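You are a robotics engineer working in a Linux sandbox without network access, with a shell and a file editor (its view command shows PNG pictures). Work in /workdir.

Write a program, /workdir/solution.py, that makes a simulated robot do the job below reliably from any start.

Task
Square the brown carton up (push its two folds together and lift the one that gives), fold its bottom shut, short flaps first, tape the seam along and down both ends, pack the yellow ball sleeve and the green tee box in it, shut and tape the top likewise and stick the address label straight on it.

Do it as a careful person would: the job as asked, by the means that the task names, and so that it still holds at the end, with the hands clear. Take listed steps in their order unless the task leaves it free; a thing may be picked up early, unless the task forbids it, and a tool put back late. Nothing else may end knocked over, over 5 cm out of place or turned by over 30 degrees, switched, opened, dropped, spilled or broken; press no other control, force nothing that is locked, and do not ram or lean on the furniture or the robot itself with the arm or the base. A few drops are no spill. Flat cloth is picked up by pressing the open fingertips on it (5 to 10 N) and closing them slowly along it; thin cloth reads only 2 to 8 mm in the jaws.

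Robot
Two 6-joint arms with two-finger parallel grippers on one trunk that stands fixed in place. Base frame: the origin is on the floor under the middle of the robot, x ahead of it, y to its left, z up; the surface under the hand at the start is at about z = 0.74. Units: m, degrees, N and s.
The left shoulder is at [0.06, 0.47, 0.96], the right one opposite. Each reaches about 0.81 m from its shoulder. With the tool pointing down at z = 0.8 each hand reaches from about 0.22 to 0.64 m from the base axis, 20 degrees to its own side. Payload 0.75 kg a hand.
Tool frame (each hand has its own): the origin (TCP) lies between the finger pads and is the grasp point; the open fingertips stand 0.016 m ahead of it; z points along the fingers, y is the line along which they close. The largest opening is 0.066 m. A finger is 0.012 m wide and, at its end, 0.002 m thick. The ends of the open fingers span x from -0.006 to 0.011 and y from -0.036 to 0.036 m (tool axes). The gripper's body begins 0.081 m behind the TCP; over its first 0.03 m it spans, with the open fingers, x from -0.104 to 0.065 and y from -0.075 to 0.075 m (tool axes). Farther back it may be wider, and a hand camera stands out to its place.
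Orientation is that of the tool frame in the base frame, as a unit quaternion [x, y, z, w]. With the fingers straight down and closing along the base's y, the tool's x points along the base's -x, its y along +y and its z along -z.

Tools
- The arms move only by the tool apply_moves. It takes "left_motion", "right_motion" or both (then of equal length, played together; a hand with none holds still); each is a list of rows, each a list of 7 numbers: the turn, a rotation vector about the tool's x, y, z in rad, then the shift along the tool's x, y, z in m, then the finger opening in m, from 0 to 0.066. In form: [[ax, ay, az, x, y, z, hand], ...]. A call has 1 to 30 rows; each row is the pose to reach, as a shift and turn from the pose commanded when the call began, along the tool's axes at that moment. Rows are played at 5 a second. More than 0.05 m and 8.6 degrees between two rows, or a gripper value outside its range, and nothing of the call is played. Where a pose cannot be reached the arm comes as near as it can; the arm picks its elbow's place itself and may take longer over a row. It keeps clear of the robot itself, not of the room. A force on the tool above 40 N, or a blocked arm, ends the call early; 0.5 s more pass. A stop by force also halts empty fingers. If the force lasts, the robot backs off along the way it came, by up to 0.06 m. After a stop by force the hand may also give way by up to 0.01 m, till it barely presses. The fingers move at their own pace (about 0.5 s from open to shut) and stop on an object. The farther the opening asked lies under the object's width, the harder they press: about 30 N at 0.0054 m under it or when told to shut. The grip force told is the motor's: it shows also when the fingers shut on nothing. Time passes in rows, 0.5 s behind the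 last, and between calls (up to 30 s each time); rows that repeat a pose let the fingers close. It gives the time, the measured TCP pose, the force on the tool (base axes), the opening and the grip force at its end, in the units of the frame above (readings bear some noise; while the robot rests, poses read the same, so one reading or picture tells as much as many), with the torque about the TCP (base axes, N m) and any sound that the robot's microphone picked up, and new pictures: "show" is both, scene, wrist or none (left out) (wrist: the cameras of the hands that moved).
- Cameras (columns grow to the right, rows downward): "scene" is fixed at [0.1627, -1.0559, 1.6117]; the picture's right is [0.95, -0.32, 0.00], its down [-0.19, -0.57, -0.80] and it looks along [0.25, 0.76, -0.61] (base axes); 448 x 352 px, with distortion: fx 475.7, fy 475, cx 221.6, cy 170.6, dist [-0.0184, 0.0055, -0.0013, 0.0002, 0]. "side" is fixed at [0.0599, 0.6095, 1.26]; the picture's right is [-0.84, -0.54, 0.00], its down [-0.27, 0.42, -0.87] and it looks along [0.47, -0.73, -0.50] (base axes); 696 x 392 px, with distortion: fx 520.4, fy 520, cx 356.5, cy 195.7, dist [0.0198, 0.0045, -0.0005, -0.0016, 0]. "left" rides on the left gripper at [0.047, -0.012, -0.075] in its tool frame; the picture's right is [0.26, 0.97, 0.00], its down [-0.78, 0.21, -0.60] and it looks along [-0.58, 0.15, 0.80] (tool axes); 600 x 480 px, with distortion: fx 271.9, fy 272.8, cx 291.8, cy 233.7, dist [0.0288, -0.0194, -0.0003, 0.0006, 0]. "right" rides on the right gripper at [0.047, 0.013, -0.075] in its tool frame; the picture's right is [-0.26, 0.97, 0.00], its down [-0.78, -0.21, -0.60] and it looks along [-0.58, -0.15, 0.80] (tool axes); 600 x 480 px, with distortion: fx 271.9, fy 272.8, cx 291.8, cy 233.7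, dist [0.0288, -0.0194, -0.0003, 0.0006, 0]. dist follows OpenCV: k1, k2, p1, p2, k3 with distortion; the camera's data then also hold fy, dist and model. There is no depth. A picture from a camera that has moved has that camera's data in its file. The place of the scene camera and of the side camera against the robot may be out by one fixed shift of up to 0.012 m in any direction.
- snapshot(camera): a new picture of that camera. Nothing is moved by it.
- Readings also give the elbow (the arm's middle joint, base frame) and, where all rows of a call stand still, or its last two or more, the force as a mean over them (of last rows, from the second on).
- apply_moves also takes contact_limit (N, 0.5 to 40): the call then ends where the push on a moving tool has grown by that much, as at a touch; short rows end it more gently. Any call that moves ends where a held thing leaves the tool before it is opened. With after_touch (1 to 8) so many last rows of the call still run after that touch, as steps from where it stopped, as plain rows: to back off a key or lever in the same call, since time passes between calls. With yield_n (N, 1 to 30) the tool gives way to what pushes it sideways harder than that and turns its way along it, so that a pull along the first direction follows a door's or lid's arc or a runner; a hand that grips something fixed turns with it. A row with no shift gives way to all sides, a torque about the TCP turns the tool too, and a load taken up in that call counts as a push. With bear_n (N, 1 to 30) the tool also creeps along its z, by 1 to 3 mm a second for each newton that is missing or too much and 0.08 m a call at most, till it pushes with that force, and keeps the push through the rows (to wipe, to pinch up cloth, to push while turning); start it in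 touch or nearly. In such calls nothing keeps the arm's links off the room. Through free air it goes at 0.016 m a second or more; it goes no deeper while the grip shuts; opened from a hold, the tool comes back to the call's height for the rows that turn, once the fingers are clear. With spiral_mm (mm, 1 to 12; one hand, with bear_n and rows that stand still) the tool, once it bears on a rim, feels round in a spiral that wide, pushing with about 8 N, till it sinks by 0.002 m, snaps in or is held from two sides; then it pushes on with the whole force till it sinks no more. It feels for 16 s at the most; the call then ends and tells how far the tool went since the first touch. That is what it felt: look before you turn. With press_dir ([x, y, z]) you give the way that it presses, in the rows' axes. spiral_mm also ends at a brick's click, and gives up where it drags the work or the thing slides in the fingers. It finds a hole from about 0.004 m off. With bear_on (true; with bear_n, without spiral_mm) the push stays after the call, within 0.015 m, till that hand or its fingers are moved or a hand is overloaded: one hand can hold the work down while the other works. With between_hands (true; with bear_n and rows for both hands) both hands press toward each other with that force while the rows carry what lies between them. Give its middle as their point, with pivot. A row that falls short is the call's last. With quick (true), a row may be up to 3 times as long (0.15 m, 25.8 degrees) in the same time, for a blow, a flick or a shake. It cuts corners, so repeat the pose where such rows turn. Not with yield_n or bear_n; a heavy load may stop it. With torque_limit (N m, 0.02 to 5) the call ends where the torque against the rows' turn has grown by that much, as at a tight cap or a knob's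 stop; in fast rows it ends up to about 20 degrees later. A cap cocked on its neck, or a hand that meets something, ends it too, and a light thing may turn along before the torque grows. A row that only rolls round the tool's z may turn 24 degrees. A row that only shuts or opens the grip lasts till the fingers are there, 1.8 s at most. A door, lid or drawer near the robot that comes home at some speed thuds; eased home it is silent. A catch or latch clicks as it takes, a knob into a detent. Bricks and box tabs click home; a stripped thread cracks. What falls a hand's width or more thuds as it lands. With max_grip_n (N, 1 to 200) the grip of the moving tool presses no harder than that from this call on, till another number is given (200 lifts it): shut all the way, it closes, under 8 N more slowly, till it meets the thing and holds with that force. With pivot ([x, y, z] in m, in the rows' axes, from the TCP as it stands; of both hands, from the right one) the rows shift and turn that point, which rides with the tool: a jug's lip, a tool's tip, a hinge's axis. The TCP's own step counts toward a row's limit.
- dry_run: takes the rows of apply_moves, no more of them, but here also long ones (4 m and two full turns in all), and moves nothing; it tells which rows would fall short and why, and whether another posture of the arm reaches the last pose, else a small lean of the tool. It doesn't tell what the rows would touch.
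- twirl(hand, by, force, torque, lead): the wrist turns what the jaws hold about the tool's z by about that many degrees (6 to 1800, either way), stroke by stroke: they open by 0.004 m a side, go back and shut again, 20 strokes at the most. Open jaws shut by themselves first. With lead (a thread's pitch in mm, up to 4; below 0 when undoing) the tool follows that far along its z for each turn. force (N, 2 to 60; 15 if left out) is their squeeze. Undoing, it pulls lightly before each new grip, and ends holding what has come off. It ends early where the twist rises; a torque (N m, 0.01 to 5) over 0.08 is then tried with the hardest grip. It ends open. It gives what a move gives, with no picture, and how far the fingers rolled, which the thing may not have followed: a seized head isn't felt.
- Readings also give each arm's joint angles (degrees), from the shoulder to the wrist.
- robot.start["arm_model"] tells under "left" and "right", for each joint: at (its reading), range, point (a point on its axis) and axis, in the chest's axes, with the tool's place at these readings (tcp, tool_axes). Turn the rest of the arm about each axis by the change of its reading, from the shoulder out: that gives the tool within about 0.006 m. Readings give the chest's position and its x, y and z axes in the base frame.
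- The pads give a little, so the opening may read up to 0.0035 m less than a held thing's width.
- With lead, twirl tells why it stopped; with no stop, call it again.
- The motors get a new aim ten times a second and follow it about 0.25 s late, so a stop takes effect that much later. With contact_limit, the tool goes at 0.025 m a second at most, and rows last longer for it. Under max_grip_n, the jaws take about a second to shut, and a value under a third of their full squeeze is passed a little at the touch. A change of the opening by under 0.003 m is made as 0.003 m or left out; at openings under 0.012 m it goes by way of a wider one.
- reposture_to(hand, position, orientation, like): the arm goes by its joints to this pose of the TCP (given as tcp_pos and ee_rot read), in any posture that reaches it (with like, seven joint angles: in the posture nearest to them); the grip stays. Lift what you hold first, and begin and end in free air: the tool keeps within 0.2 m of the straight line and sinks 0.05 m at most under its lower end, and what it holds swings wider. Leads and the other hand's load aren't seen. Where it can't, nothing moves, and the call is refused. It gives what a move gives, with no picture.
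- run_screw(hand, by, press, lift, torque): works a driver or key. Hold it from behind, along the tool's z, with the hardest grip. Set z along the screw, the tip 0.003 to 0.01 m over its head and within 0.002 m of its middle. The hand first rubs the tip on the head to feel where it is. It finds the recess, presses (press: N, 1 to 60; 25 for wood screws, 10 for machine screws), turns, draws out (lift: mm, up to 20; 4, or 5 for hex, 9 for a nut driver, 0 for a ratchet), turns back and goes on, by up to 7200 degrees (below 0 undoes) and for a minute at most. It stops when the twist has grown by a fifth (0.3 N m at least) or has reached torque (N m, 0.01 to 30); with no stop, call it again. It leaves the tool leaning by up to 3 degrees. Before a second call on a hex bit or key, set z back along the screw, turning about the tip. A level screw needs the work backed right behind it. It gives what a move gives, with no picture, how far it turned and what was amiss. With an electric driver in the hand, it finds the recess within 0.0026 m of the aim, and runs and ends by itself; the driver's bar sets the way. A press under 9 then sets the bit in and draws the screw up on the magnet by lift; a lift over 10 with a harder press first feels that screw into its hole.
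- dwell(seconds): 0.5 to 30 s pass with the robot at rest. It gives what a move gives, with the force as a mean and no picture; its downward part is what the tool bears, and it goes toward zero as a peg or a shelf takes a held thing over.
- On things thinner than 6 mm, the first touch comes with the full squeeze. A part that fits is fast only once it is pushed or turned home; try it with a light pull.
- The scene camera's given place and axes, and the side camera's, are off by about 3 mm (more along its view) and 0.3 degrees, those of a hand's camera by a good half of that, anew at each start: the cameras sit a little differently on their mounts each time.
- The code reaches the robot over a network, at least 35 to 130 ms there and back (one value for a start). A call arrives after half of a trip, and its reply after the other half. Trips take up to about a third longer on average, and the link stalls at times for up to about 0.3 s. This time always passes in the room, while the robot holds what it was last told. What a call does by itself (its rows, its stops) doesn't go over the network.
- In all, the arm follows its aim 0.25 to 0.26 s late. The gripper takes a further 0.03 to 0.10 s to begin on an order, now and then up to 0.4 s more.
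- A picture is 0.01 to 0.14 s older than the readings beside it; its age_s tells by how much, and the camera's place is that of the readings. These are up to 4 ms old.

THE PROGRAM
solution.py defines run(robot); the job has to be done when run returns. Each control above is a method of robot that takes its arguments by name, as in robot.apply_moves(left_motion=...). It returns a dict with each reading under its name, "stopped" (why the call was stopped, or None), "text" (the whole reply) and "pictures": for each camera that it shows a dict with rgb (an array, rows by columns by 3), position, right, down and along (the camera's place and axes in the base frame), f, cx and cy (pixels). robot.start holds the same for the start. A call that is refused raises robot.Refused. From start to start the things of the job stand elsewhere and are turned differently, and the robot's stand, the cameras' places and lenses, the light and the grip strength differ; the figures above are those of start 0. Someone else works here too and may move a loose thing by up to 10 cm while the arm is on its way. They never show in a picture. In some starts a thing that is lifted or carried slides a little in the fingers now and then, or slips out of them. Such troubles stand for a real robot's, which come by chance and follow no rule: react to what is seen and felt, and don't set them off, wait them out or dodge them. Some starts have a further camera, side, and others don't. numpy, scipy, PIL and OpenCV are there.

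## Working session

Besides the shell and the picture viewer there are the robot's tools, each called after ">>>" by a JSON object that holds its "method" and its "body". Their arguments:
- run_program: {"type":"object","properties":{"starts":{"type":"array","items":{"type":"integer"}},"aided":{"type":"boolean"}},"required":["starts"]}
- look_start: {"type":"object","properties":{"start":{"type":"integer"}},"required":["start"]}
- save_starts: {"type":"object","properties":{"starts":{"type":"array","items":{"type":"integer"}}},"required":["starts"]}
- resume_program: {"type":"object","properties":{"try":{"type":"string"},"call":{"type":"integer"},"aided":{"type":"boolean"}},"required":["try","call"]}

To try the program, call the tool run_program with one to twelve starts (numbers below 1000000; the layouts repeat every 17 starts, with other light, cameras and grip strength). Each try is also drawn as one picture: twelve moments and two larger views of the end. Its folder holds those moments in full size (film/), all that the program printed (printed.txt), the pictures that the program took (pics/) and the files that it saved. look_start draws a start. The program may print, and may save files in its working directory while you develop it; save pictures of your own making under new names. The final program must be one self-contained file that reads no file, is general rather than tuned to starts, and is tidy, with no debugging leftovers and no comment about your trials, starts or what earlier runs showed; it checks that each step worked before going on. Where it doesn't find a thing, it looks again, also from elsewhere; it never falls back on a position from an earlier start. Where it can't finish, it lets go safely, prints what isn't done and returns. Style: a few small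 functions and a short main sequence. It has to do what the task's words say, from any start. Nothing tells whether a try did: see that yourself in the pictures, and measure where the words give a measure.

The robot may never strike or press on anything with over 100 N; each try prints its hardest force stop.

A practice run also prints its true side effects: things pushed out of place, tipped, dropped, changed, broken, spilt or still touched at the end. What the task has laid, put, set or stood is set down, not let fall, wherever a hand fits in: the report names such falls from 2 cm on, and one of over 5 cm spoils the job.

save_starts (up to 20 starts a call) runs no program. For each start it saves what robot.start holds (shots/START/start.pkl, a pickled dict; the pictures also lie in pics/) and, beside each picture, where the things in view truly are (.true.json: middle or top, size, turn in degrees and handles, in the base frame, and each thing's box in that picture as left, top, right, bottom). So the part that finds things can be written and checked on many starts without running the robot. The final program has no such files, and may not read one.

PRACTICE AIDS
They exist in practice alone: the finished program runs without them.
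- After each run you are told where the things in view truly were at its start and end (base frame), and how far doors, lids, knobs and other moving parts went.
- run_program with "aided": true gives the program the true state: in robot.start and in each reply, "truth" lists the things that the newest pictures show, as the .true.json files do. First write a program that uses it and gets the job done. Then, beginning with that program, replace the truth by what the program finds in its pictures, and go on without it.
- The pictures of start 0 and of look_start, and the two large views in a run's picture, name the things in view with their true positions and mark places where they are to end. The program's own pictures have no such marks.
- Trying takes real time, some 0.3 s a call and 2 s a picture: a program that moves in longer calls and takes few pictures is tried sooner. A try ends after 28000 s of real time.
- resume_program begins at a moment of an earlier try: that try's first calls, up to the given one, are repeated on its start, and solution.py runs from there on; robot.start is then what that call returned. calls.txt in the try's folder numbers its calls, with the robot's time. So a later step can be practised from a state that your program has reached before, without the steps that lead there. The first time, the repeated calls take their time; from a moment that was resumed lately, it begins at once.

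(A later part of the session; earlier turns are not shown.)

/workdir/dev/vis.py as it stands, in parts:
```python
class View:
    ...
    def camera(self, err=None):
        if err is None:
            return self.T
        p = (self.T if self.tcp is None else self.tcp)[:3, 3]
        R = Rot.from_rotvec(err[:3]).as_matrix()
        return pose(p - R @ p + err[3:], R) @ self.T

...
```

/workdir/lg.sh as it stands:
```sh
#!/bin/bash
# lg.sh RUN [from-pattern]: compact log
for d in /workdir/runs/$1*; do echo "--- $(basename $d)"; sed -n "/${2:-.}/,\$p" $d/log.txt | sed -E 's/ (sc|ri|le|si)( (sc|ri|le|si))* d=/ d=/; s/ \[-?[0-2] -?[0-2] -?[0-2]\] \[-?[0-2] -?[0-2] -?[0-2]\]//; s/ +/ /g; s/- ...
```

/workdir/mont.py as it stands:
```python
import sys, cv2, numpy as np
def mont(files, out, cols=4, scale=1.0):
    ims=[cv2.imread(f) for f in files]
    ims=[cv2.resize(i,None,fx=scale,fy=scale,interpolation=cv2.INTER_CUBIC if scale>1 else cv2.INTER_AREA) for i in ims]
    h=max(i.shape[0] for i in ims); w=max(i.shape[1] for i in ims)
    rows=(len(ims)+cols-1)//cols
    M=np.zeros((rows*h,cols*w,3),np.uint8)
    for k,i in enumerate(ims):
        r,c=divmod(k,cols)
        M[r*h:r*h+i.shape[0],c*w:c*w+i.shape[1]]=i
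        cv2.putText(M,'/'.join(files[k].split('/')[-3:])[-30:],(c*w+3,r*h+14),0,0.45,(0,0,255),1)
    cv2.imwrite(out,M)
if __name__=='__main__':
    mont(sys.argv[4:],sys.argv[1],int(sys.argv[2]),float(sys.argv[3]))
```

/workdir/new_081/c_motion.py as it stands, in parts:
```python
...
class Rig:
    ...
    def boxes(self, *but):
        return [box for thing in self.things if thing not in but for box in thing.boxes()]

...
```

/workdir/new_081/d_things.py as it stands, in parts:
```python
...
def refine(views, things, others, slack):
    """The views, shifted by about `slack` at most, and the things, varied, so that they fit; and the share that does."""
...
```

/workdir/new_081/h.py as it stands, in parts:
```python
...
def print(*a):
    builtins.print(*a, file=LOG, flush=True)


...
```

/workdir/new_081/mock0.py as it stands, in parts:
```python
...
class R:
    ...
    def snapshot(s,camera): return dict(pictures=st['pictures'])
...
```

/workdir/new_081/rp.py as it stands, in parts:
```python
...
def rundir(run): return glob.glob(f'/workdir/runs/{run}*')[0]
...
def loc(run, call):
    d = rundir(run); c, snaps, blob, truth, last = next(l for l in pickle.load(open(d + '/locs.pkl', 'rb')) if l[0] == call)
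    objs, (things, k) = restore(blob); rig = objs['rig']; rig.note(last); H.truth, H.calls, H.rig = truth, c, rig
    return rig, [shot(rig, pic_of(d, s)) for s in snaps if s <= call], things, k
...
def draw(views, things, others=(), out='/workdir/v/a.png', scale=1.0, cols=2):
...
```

```bash
cd /workdir; ./sm.sh 086_start23 | cut -c1-160 | head -50; ./lg.sh 086_start20 "== . square" | grep -v " cost 0" | head -32 | cut -c1-150; tail -3 runs/086_start20/log.txt
```

```text
--- 086_start23
== 3 park tee box #126 t=202 cpu=69
 l park/pick cost 1.63 [-0.5, 45.0, 0.0, 0.02] [ 33 51 67 47 61 -108]
== 4 square carton #150 t=237 cpu=75
Beginning a step anew, as the carton does not slide into place.
== 5 stand_up carton #401 t=517 cpu=104
 #415 move/play right hand out of reach, approached as far as the arm can: row 6 (row 6: the arm would meet the robot's body; short by 0.005 m and 0.0 degrees)
Beginning a step anew, as a move ended early (out of reach).
 r stand_up cost 3.93 [-20, 1] [100 11 152 -92 72 75]
 #441 move/play right hand out of reach, approached as far as the arm can: row 6 (row 6: the arm would meet the robot's body; short by 0.011 m and 0.0 degrees)
Beginning a step anew, as a move ended early (out of reach).
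 r stand_up cost inf None False
Beginning a step anew, as the right hand has no room for its work.
 r stand_up cost inf None False
Beginning a step anew, as the right hand has no room for its work.
 r stand_up cost 3.86 [-20, 1] [100 11 152 -92 72 75]
== 7 shut_right carton #500 t=623 cpu=112
 r shut_right/crease_short cost inf None False
Beginning a step anew, as the right hand has no room for its work.
== 8 shut_left carton #565 t=706 cpu=118
 #593 STOP shut_left/push_short stopped in row 21 (left hand): the force on the tool passed its limit at 40 N (the readings are from after the
Beginning a step anew, as a move ended early (stopped in row 21 (left hand): the force on the tool passed its limit at 40 N (the readings are from after the sto
 #605 see shut carton 0.94 d=50 [0 0 0] [0 1 -1] [375 -59] 87 sk 87 [ 1 94 2 -4] err [-5 -1 0] 1 w87 b 1 92 1 -1
== 11 tape_strip tape gun #690 t=856 cpu=129
 #697 LOST tape_strip/take_gun tape gun [0.5, 0.26, 0.21, 0.13] ri le err [-3 0 0] 0 tilt 0
Beginning a step anew, as the tape gun is not to be seen.
 #712 LOST tape_strip/take_gun tape gun [0.49, 0.38, 0.1, 0.0] ri le err [-4 0 0] 0 tilt 0
Beginning a step anew, as the tape gun is not to be seen.
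 #727 LOST tape_strip/take_gun tape gun [0.52, 0.0, 0.0, 0.28] ri le err [-4 0 0] 0 tilt 0
Beginning a step anew, as the tape gun is not to be seen.
 #742 LOST tape_strip/take_gun tape gun [0.48, 0.43, 0.16, 0.07] ri le err [-4 0 0] 0 tilt 0
Beginning a step anew, as the tape gun is not to be seen.
 #757 LOST tape_strip/take_gun tape gun [0.48, 0.3, 0.0, 0.43] ri le err [-4 -1 0] 0 tilt 0
Beginning a step anew, as the tape gun is not to be seen.
 #772 LOST tape_strip/take_gun tape gun [0.52, 0.15, 0.52, 0.1] ri le err [-4 -1 0] 0 tilt 0
Beginning a step anew, as the tape gun is not to be seen.
 #787 LOST tape_strip/take_gun tape gun [0.52, 0.3, 0.0, 0.46] ri le err [-5 -1 0] 0 tilt 0
FAILED #787 <run_path>.Failed: the tape gun is not to be seen

end w90 b 90 92 90 90
--- 086_start20
== 4 square #167 t=244 cpu=81
 #176 see slide/drag 0.96 d=1 [539 -274] 109 sk 2 err [1 -1 0] 0 w2
 #178 press r slide/drag [0 0 -1] [-5. -2. 12.]
 #185 see slide/drag 0.99 d=79 [529 -248] 107 sk 2 err [2 0 0] 0 w2
 #192 see slide/drag 0.97 d=1 [530 -249] 107 sk 2 err [2 -1 0] 0 w2
 #194 press r slide/drag [0 0 0] [-5. -3. 11.]
 #201 see slide/drag 0.99 d=73 [516 -221] 106 sk 2 err [1 0 0] 0 w2
 #208 see slide/drag 0.96 d=2 [517 -222] 106 sk 2 err [1 -1 0] 0 w2
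 #210 press r slide/drag [0 0 0] [-4. -2. 13.]
 #217 see slide/drag 1.0 d=35 [479 -150] 102 sk 2 err [2 0 0] 0 w2
 #224 see slide/drag 1.0 d=1 [478 -150] 102 sk 2 err [1 -1 0] 0 w2
 #232 see slide/drag 0.99 d=1 [479 -150] 102 sk 2 err [2 -1 0] 0 w2
 #234 press l slide/drag [0 0 0] [-2. 4. 9.]
 #235 press r slide/drag [0 0 1] [-5. -1. 13.]
 #243 see slide/drag 0.96 d=8 [443 -94] 111 sk 2 err [1 0 0] 0 w2
 #250 see square/push_folds 0.99 d=1 [443 -94] 111 sk 2 err [2 0 0] 0 w2
 #259 see square/push_folds 0.93 d=2 [444 -95] 111 sk 2 err [2 -1 0] 0 w2
 #261 press l square/push_folds [0 0 1] [-6. 7. 10.]
 #263 press r square/push_folds [0 0 2] [-4. -1. 0.]
 #267 STOP push_folds/together stopped in row 1 (right hand): the arm was blocked; the commanded pose is now the measured one
Beginning a step anew, as a move ended early (stopped in row 1 (right hand): the arm was blocked; the commanded pose is now the measured one).
 #279 see 0.94 d=7 [440 -100] 111 sk 2 err [2 -1 0] 0 w2
 #289 see square/push_folds 0.95 d=1 [440 -99] 111 sk 2 err [2 0 0] 0 w2
 #297 see square/push_folds 0.93 d=2 [440 -100] 111 sk 2 err [1 -1 0] 0 w2
 #299 press l square/push_folds [0 0 1] [-6. 8. 11.]
 #300 press r square/push_folds [0 0 1] [-10. -3. 10.]
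 #315 travel/repose heard: thud
 #323 LOST square/overbend [0.06, 0.36, 0.5, 0.51] sc ri le si err [-28 -126 0] 33 w44
Beginning a step anew, as the is not to be seen.
 #334 see 0.09 0.38 0.5 0.98 d=217 [432 44] 78 sk 45 err [2 0 0] 0 w44
 why: 18 of 18 options have postures
FAILED #393 <run_path>.Failed: the left hand has no room for its work

end w44
```

```bash
cd /workdir/new; cat > /tmp/t.py <<'E'
exec(open('/workdir/new/rp.py').read())
rig, views, things, k = loc('086_start23', 697)
draw(views, things, rig.boxes(*things), scale=0.9)
E
python3 /tmp/t.py; cd ..; python3 mont.py v/b.png 3 0.7 $(ls runs/086_start22/pics/*.png | sort -V | tail -4 | grep -v left); ./lg.sh 086_start22 "== 11" | cut -c1-170 | head -24
```

```text
--- 086_start22
== 11 tape_strip tape gun #470 t=614 cpu=119
 #477 see tape_strip/take_gun tape gun 0.79 0.77 d=1 [512 -583] -6 err [-6 1 0] 1 tilt 0
 r tape_strip/take_gun cost 0.21 [18] [-18 10 115 2 36 -15]
 #480 grasp r tape_strip/take_gun w=21.8 f=22
 #482 press l tape/tape_strip [0 0 1] [-1. 3. 18.]
 #483 REFUSED reposture_to it found no way there; nothing moved
 r tape_strip/roll_up cost 0.18 [] [ 53 -30 117 -49 61 -115]
 #490 see tape_strip/roll_up 0.68 0.78 0.81 d=9 [341 -121] 91 sk 89 err [-5 2 0] 0 w90 b 90 91 90 90 t 3 - 0 1 err [-3 -3 1] dir -1 5 grip [-61 -20 -6] [ 0.52 0.06 0.85]
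 #504 see tape_strip/roll_along 0.77 0.83 d=2 [339 -122] 91 sk 90 err [-6 1 0] 0 w90 b 90 91 90 90 t 3 - 0 1 err [-6 -5 4] dir -1 0 grip [-69 -21 -5] [ 0.56 0.06 0.83]
 #506 press r tape_strip/roll_along [0 0 1] [0. 1. 8.]
 #508 move/play heard: snap
 #512 see tape_strip/roll_along 0.72 0.83 d=1 [340 -122] 91 sk 89 err [-6 1 0] 0 w90 b 90 91 90 90 t 3 - 0 1 err [-5 -5 0] dir -2 0 grip [-70 -21 -4] [ 0.55 0.07 0.83]
 r tape_strip/put_down cost 0.38 [] [-19 8 119 3 33 -17]
 #525 shows tape_strip/taped 0.89
 #530 shows tape_strip/taped 0.00
Beginning a step anew, as the tape has gaps.
 #536 see tape tape gun 0.97 d=4 [513 -586] -5 
 #542 see tape_strip/take_gun tape gun 0.78 0.78 d=6 [508 -586] -6 err [-8 0 0] 0 tilt 0
 r tape_strip/take_gun cost 0.23 [18] [-18 9 115 3 36 -17]
 #545 grasp r tape_strip/take_gun w=21.8 f=21
 #547 press l tape/tape_strip [0 0 0] [0. 2. 18.]
 #550 travel/repose heard: thud
 #550 STOP roll_up/travel stopped (right hand): the held thing left the tool; the commanded pose is now the measured one
```

View /workdir/v/a.png

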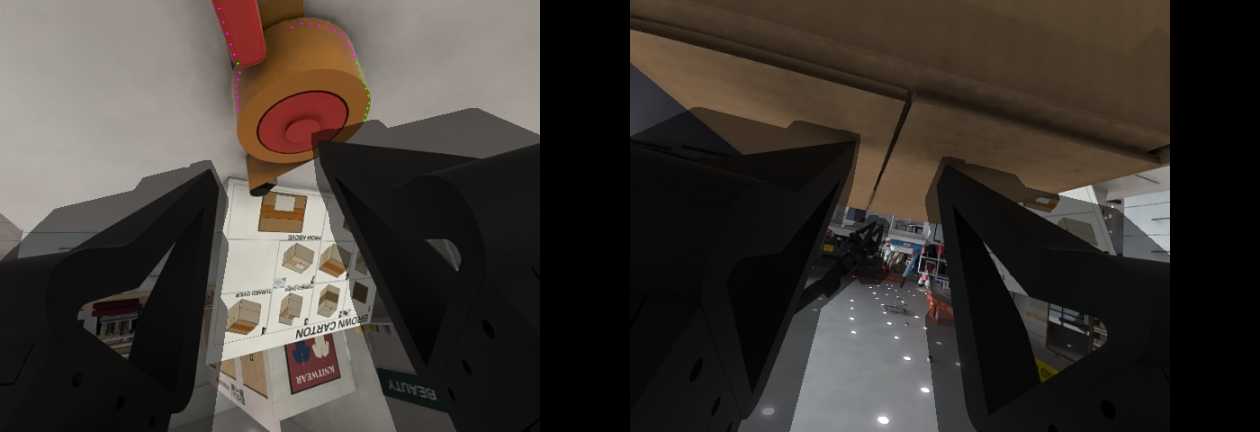

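View /workdir/v/b.png

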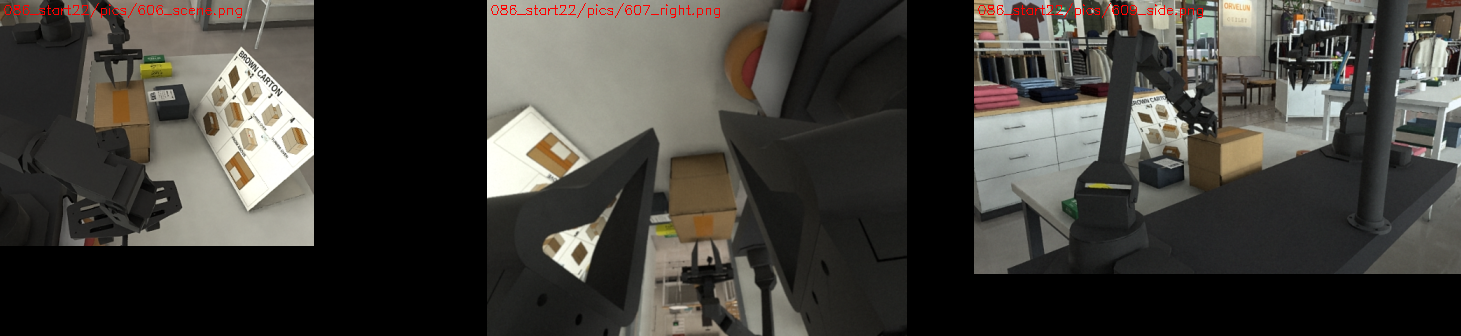

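```bash
cd /workdir; grep -h "see tape_strip/roll_up" runs/079*/log.txt runs/081*/log.txt runs/086*/log.txt | sed -E 's/.*carton ([0-9. ]+) .* err (\[[^]]*\]) dir (.*) grip (\[[^]]*\]) \[ *([-0-9.]+).*/\1 \2 \3 \4 \5/' | tr '\n' ';'; echo; grep -h "see tape_strip/take_gun" runs/079*/log.txt runs/081*/log.txt runs/086*/log.txt | sed -E 's/.*tape gun ([0-9. ]+) .*/\1/' | tr '\n' ';'; sed -n '545,551p' runs/086_start22/calls.txt; cat > solution.py <<'E'
def run(robot):
    s = robot.start
    print({k: v for k, v in s.items() if k.startswith('right')})
    for c in ('scene', 'side', 'left'):
        r = robot.snapshot(camera=c)
        print([t for t in r.get('truth', []) if 'gun' in t['name']])
E
```

```text
0.89 [3 3 -1] -0 0 [-61 -17 -5] 0.63;0.77 0.56 0.58 0.63 [3 2 -1] -0 -0 [-63 -18 -5] 0.62;0.81 [2 1 1] -0 -0 [-60 -19 -5] 0.64;0.88 [3 1 1] -1 -0 [-60 -19 -6] 0.63;0.83 [3 -3 0] -0 -0 [-56 -18 -5] 0.64;0.86 [4 -4 2] 0 1 [-62 -19 -4] 0.64;0.89 [3 -3 2] -1 -0 [-56 -17 -3] 0.66;0.89 [4 -1 1] -0 1 [-53 -16 -4] 0.62;0.86 [0 -2 1] 1 0 [-60 -17 -1] 0.67;0.82 [1 -2 -0] -0 0 [-52 -17 -3] 0.64;0.79 0.59 0.77 [5 -2 1] -0 -0 [-63 -19 -1] 0.67;0.8 [0 -2 0] -1 -0 [-58 -19 -3] 0.63;0.83 [2 -2 1] -1 0 [-57 -19 -3] 0.63;0.91 0.89 [-3 -0 0] -0 -1 [-59 -17 -4] 0.6;0.11 0.08 0.09 0.09 0.82 0.84 [-7 -2 -1] -1 -2 [-61 -19 21] 0.77;0.87 0.9 [-3 -1 1] -1 -1 [-60 -18 1] 0.65;0.92 0.95 [-3 -1 1] -0 -1 [-58 -18 -4] 0.62;0.92 0.92 [-4 -2 -2] -1 -0 [-61 -15 -2] 0.63;0.92 0.91 [-4 -2 -2] -0 -0 [-61 -16 -2] 0.64;0.91 0.97 [-5 -2 -1] -2 -1 [-60 -15 -3] 0.62;0.89 0.96 [-3 -1 -1] -2 -1 [-60 -15 -1] 0.64;0.89 0.95 [6 1 0] -1 -1 [-59 -16 -2] 0.63;0.94 0.95 [6 1 -1] -1 -0 [-60 -17 -5] 0.62;0.89 0.95 [6 1 -0] -1 -0 [-61 -17 -4] 0.62;0.88 0.93 [6 2 0] -1 -0 [-60 -16 -3] 0.63;0.68 0.78 0.81 [-3 -3 1] -1 5 [-61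 -20 -6] 0.52;0.96 0.98 [2 0 -1] -1 -0 [-60 -17 -3] 0.62;0.93 0.92 [2 0 1] 0 -1 [-60 -18 -2] 0.63;0.92 0.95 [1 1 1] -1 -1 [-59 -16 -3] 0.62;0.76 0.9 [1 1 1] -1 -1 [-58 -16 -3] 0.62;
0.59 0.58 0.61 0.61;0.61 0.6 0.6 0.58;0.63 0.63 0.61 0.61;0.58 0.64 0.64 0.64;0.6 0.59 0.6 0.61;0.8;0.79 0.82;0.85;0.85;0.71 0.72;0.68 0.72 0.71 0.71;0.67 0.74 0.74;0.67 0.75 0.76;0.76 0.78;0.58 0.49 0.3 0.3;0.6 0.63 0.63 0.63;0.58 0.61 0.59 0.61;0.76 0.76;0.78 0.8;0.8 0.79;0.78 0.82;0.74 0.74;0.73 0.75;0.74 0.74;0.74 0.74;0.82;0.78 0.79;0.84;0.8;0.79 0.77;0.78 0.78;0.86;0.89;0.88;0.87;545 704.0 s apply_moves
546 707.1 s apply_moves
547 708.1 s apply_moves
548 709.7 s reposture_to
549 711.2 s reposture_to
550 712.8 s reposture_to
551 714.3 s apply_moves
```

>>> {"method": "resume_program", "body": {"try": "runs/086_start22", "call": 550, "aided": true}}

```text
start 22: the program ran to its end; ended at 713 s after 3 calls; force stops 0; side effects: mail carton front bottom is still touched; picture: runs/087_start22/film.png
truly, at the start (base frame, m): brown carton middle [0.482, -0.173, 0.742], turned -90.0 degrees; yellow ball sleeve middle [0.285, 0.143, 0.763], turned -111.0 degrees; brown carton inside top [0.437, -0.173, 0.818], turned -90.0 degrees; green tee box middle [0.378, 0.068, 0.755], turned 93.0 degrees; address label middle [0.489, 0.018, 0.815], turned -87.0 degrees; label feeder middle [0.524, 0.019, 0.777], turned -87.0 degrees; brown carton back bottom flap middle [0.394, -0.324, 0.751], turned to 0.0 degrees (shut 90.0, open 0.0); brown carton front bottom flap middle [0.393, -0.174, 0.742], turned to 0.0 degrees (shut 90.0, open 0.0); brown carton left bottom flap middle [0.397, -0.143, 0.748], turned to 0.0 degrees (shut 90.0, open 0.0); brown carton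 right bottom flap middle [0.398, -0.354, 0.744], turned to -0.0 degrees (shut 90.0, open 0.0); brown carton back wall middle [0.483, -0.323, 0.751], turned to 178.0 degrees (shut 90.0, open 0.0); brown carton left wall middle [0.482, -0.143, 0.748], turned to 2.0 degrees (shut 90.0, open 0.0); brown carton right wall middle [0.483, -0.353, 0.744], turned to 2.0 degrees (shut 90.0, open 0.0); brown carton back top flap middle [0.572, -0.322, 0.751], turned to 0.0 degrees (shut 90.0, open 0.0); brown carton left top flap middle [0.567, -0.142, 0.748], turned to 0.0 degrees (shut 90.0, open 0.0); brown carton front top flap middle [0.571, -0.172, 0.742], turned to 0.0 degrees (shut 90.0, open 0.0)
truly, at the end (base frame, m): brown carton middle [0.269, -0.124, 0.866], turned -89.0 degrees; yellow ball sleeve middle [0.494, 0.253, 0.763], turned 1.0 degrees; brown carton inside top [0.346, -0.122, 0.911], turned -89.0 degrees; green tee box middle [0.495, 0.343, 0.755], turned -180.0 degrees; address label middle [0.489, 0.018, 0.815], turned -88.0 degrees; brown carton left bottom flap middle [0.345, -0.053, 0.913], turned to 90.0 degrees (shut 90.0, open 0.0); brown carton left wall middle [0.345, -0.015, 0.866], turned to 90.3 degrees (shut 90.0, open 0.0); brown carton back bottom flap middle [0.385, -0.121, 0.917], turned to 90.3 degrees (shut 90.0, open 0.0); brown carton front bottom flap middle [0.307, -0.123, 0.917], turned to 90.3 degrees (shut 90.0, open 0.0); brown carton back wall middle [0.423, -0.12, 0.866], turned to 89.7 degrees (shut 90.0, open 0.0); brown carton right bottom flap middle [0.347, -0.191, 0.913], turned to 91.1 degrees (shut 90.0, open 0.0); brown carton left top flap middle [0.345, -0.017, 0.782], turned to 3.4 degrees (shut 90.0, open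 0.0); brown carton back top flap middle [0.422, -0.12, 0.778], turned to 1.5 degrees (shut 90.0, open 0.0); brown carton right wall middle [0.348, -0.229, 0.866], turned to 90.3 degrees (shut 90.0, open 0.0); brown carton front top flap middle [0.269, -0.124, 0.778], turned to 0.1 degrees (shut 90.0, open 0.0); brown carton right top flap middle [0.348, -0.228, 0.782], turned to 0.9 degrees (shut 90.0, open 0.0)
truly, parts that move: brown carton back bottom flap turns from 90 (shut) to 0 (open) degrees: 0 at the start, -3 to 90.3 on the way, 90.3 at the end; brown carton front bottom flap turns from 90 (shut) to 0 (open) degrees: 0 at the start, -12.7 to 90.3 on the way, 90.3 at the end; brown carton left bottom flap turns from 90 (shut) to 0 (open) degrees: 0 at the start, 0 to 99.7 on the way, 90 at the end; brown carton right bottom flap turns from 90 (shut) to 0 (open) degrees: -0 at the start, -0.1 to 172 on the way, 91.1 at the end; brown carton back wall turns from 90 (shut) to 0 (open) degrees: 178 at the start, 45 to 178 on the way, 89.7 at the end; brown carton left wall turns from 90 (shut) to 0 (open) degrees: 2 at the start, 2 to 135 on the way, 90.3 at the end; brown carton right wall turns from 90 (shut) to 0 (open) degrees: 2 at the start, 2 to 135 on the way, 90.3 at the end; brown carton back top flap turns from 90 (shut) to 0 (open) degrees: 0 at the start, -6.8 to 1.6 on the way, 1.5 at the end
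{'right_tcp_pos': [0.3746, -0.3871, 1.131], 'right_ee_rot': [0.855, -0.299, 0.419, -0.062], 'right_wrist_force': [-1.0, -1.4, -1.1], 'right_ft_torque': [-0.07, 0.02, -0.04], 'right_width': 0.0, 'right_grip_force': 14.9, 'right_joint angles': [34.3, -30.6, 0.0, 118.6, -39.5, 58.7, -96.4], 'right_elbow': [-0.024, -0.5271, 1.249]}
[]
[]
[]
```

```bash
cd /workdir; cat runs/087*/printed.txt | cut -c1-600; python3 mont.py v/b.png 3 1 $(ls runs/087*/pics/*.png | sort -V | tail -3)
```

```text
{'right_tcp_pos': [0.3746, -0.3871, 1.131], 'right_ee_rot': [0.855, -0.299, 0.419, -0.062], 'right_wrist_force': [-1.0, -1.4, -1.1], 'right_ft_torque': [-0.07, 0.02, -0.04], 'right_width': 0.0, 'right_grip_force': 14.9, 'right_joint angles': [34.3, -30.6, 0.0, 118.6, -39.5, 58.7, -96.4], 'right_elbow': [-0.024, -0.5271, 1.249]}
[]
[]
[]
```

View /workdir/v/b.png

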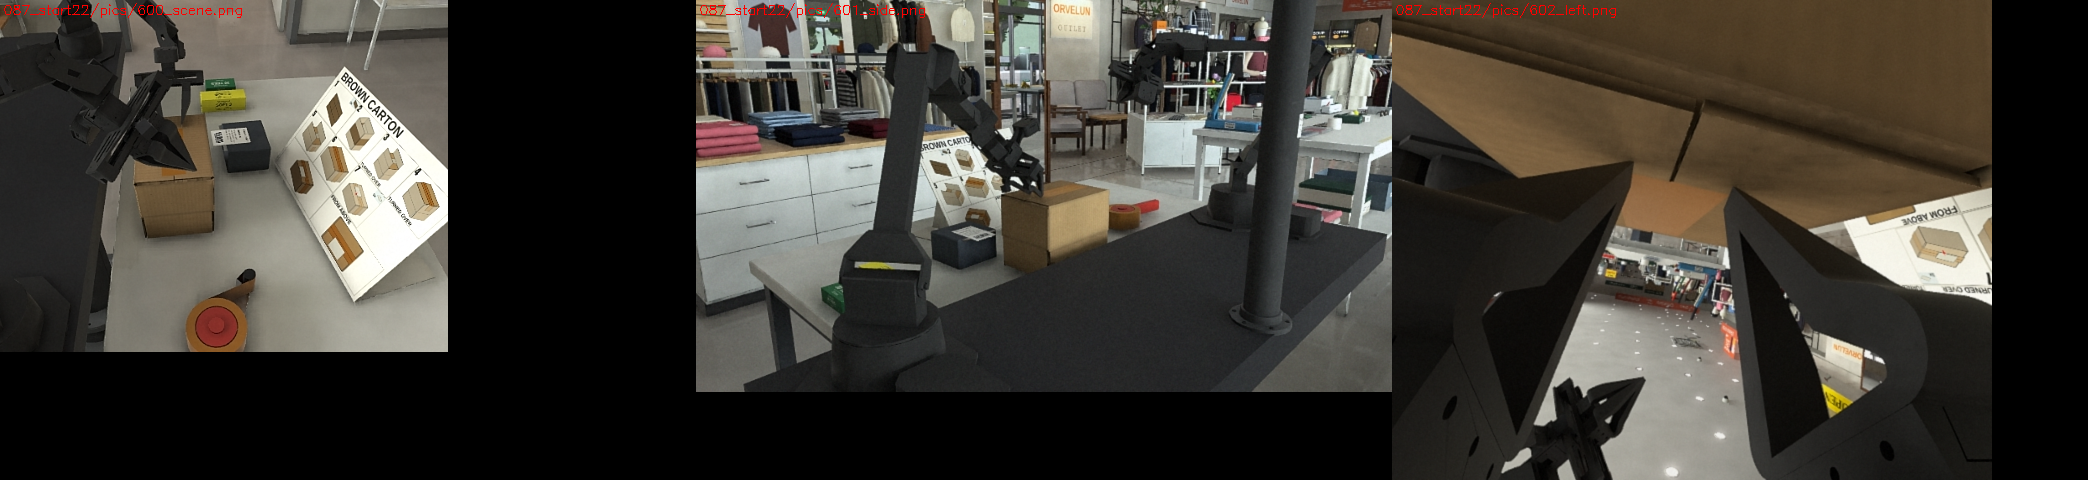

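```bash
cd /workdir/new; cat > /tmp/t.py <<'E'
exec(open('/workdir/new/rp.py').read())
import re
ims = []
for run, pat, n in (('086_start23', 'LOST tape_strip/take_gun', 0), ('086_start22', 'see tape_strip/take_gun', 0), ('081_start24', 'see tape_strip/take_gun', 0)):
    call = int(re.findall(r'#(\d+) ' + pat, open(rundir(run) + '/log.txt').read())[n])
    rig, views, things, k = loc(run, call)
    vs, seen, share = refine(views, things, rig.boxes(*things), 0.003); print(run, call, share, [v.camera.name for v in views])
    draw([v for v in vs if v.camera.name == 'right'], seen, rig.boxes(*things), cols=1); ims.append(cv2.resize(cv2.imread('/workdir/v/a.png')[:260, 170:470], None, fx=2, fy=2))
cv2.imwrite('/workdir/v/a.png', np.hstack(ims))
E
python3 /tmp/t.py
```

```text
086_start23 697 0.5 ['right', 'left']
086_start22 477 0.7933884297520661 ['right', 'side']
081_start24 407 0.7416666666666667 ['right', 'left', 'side']
```

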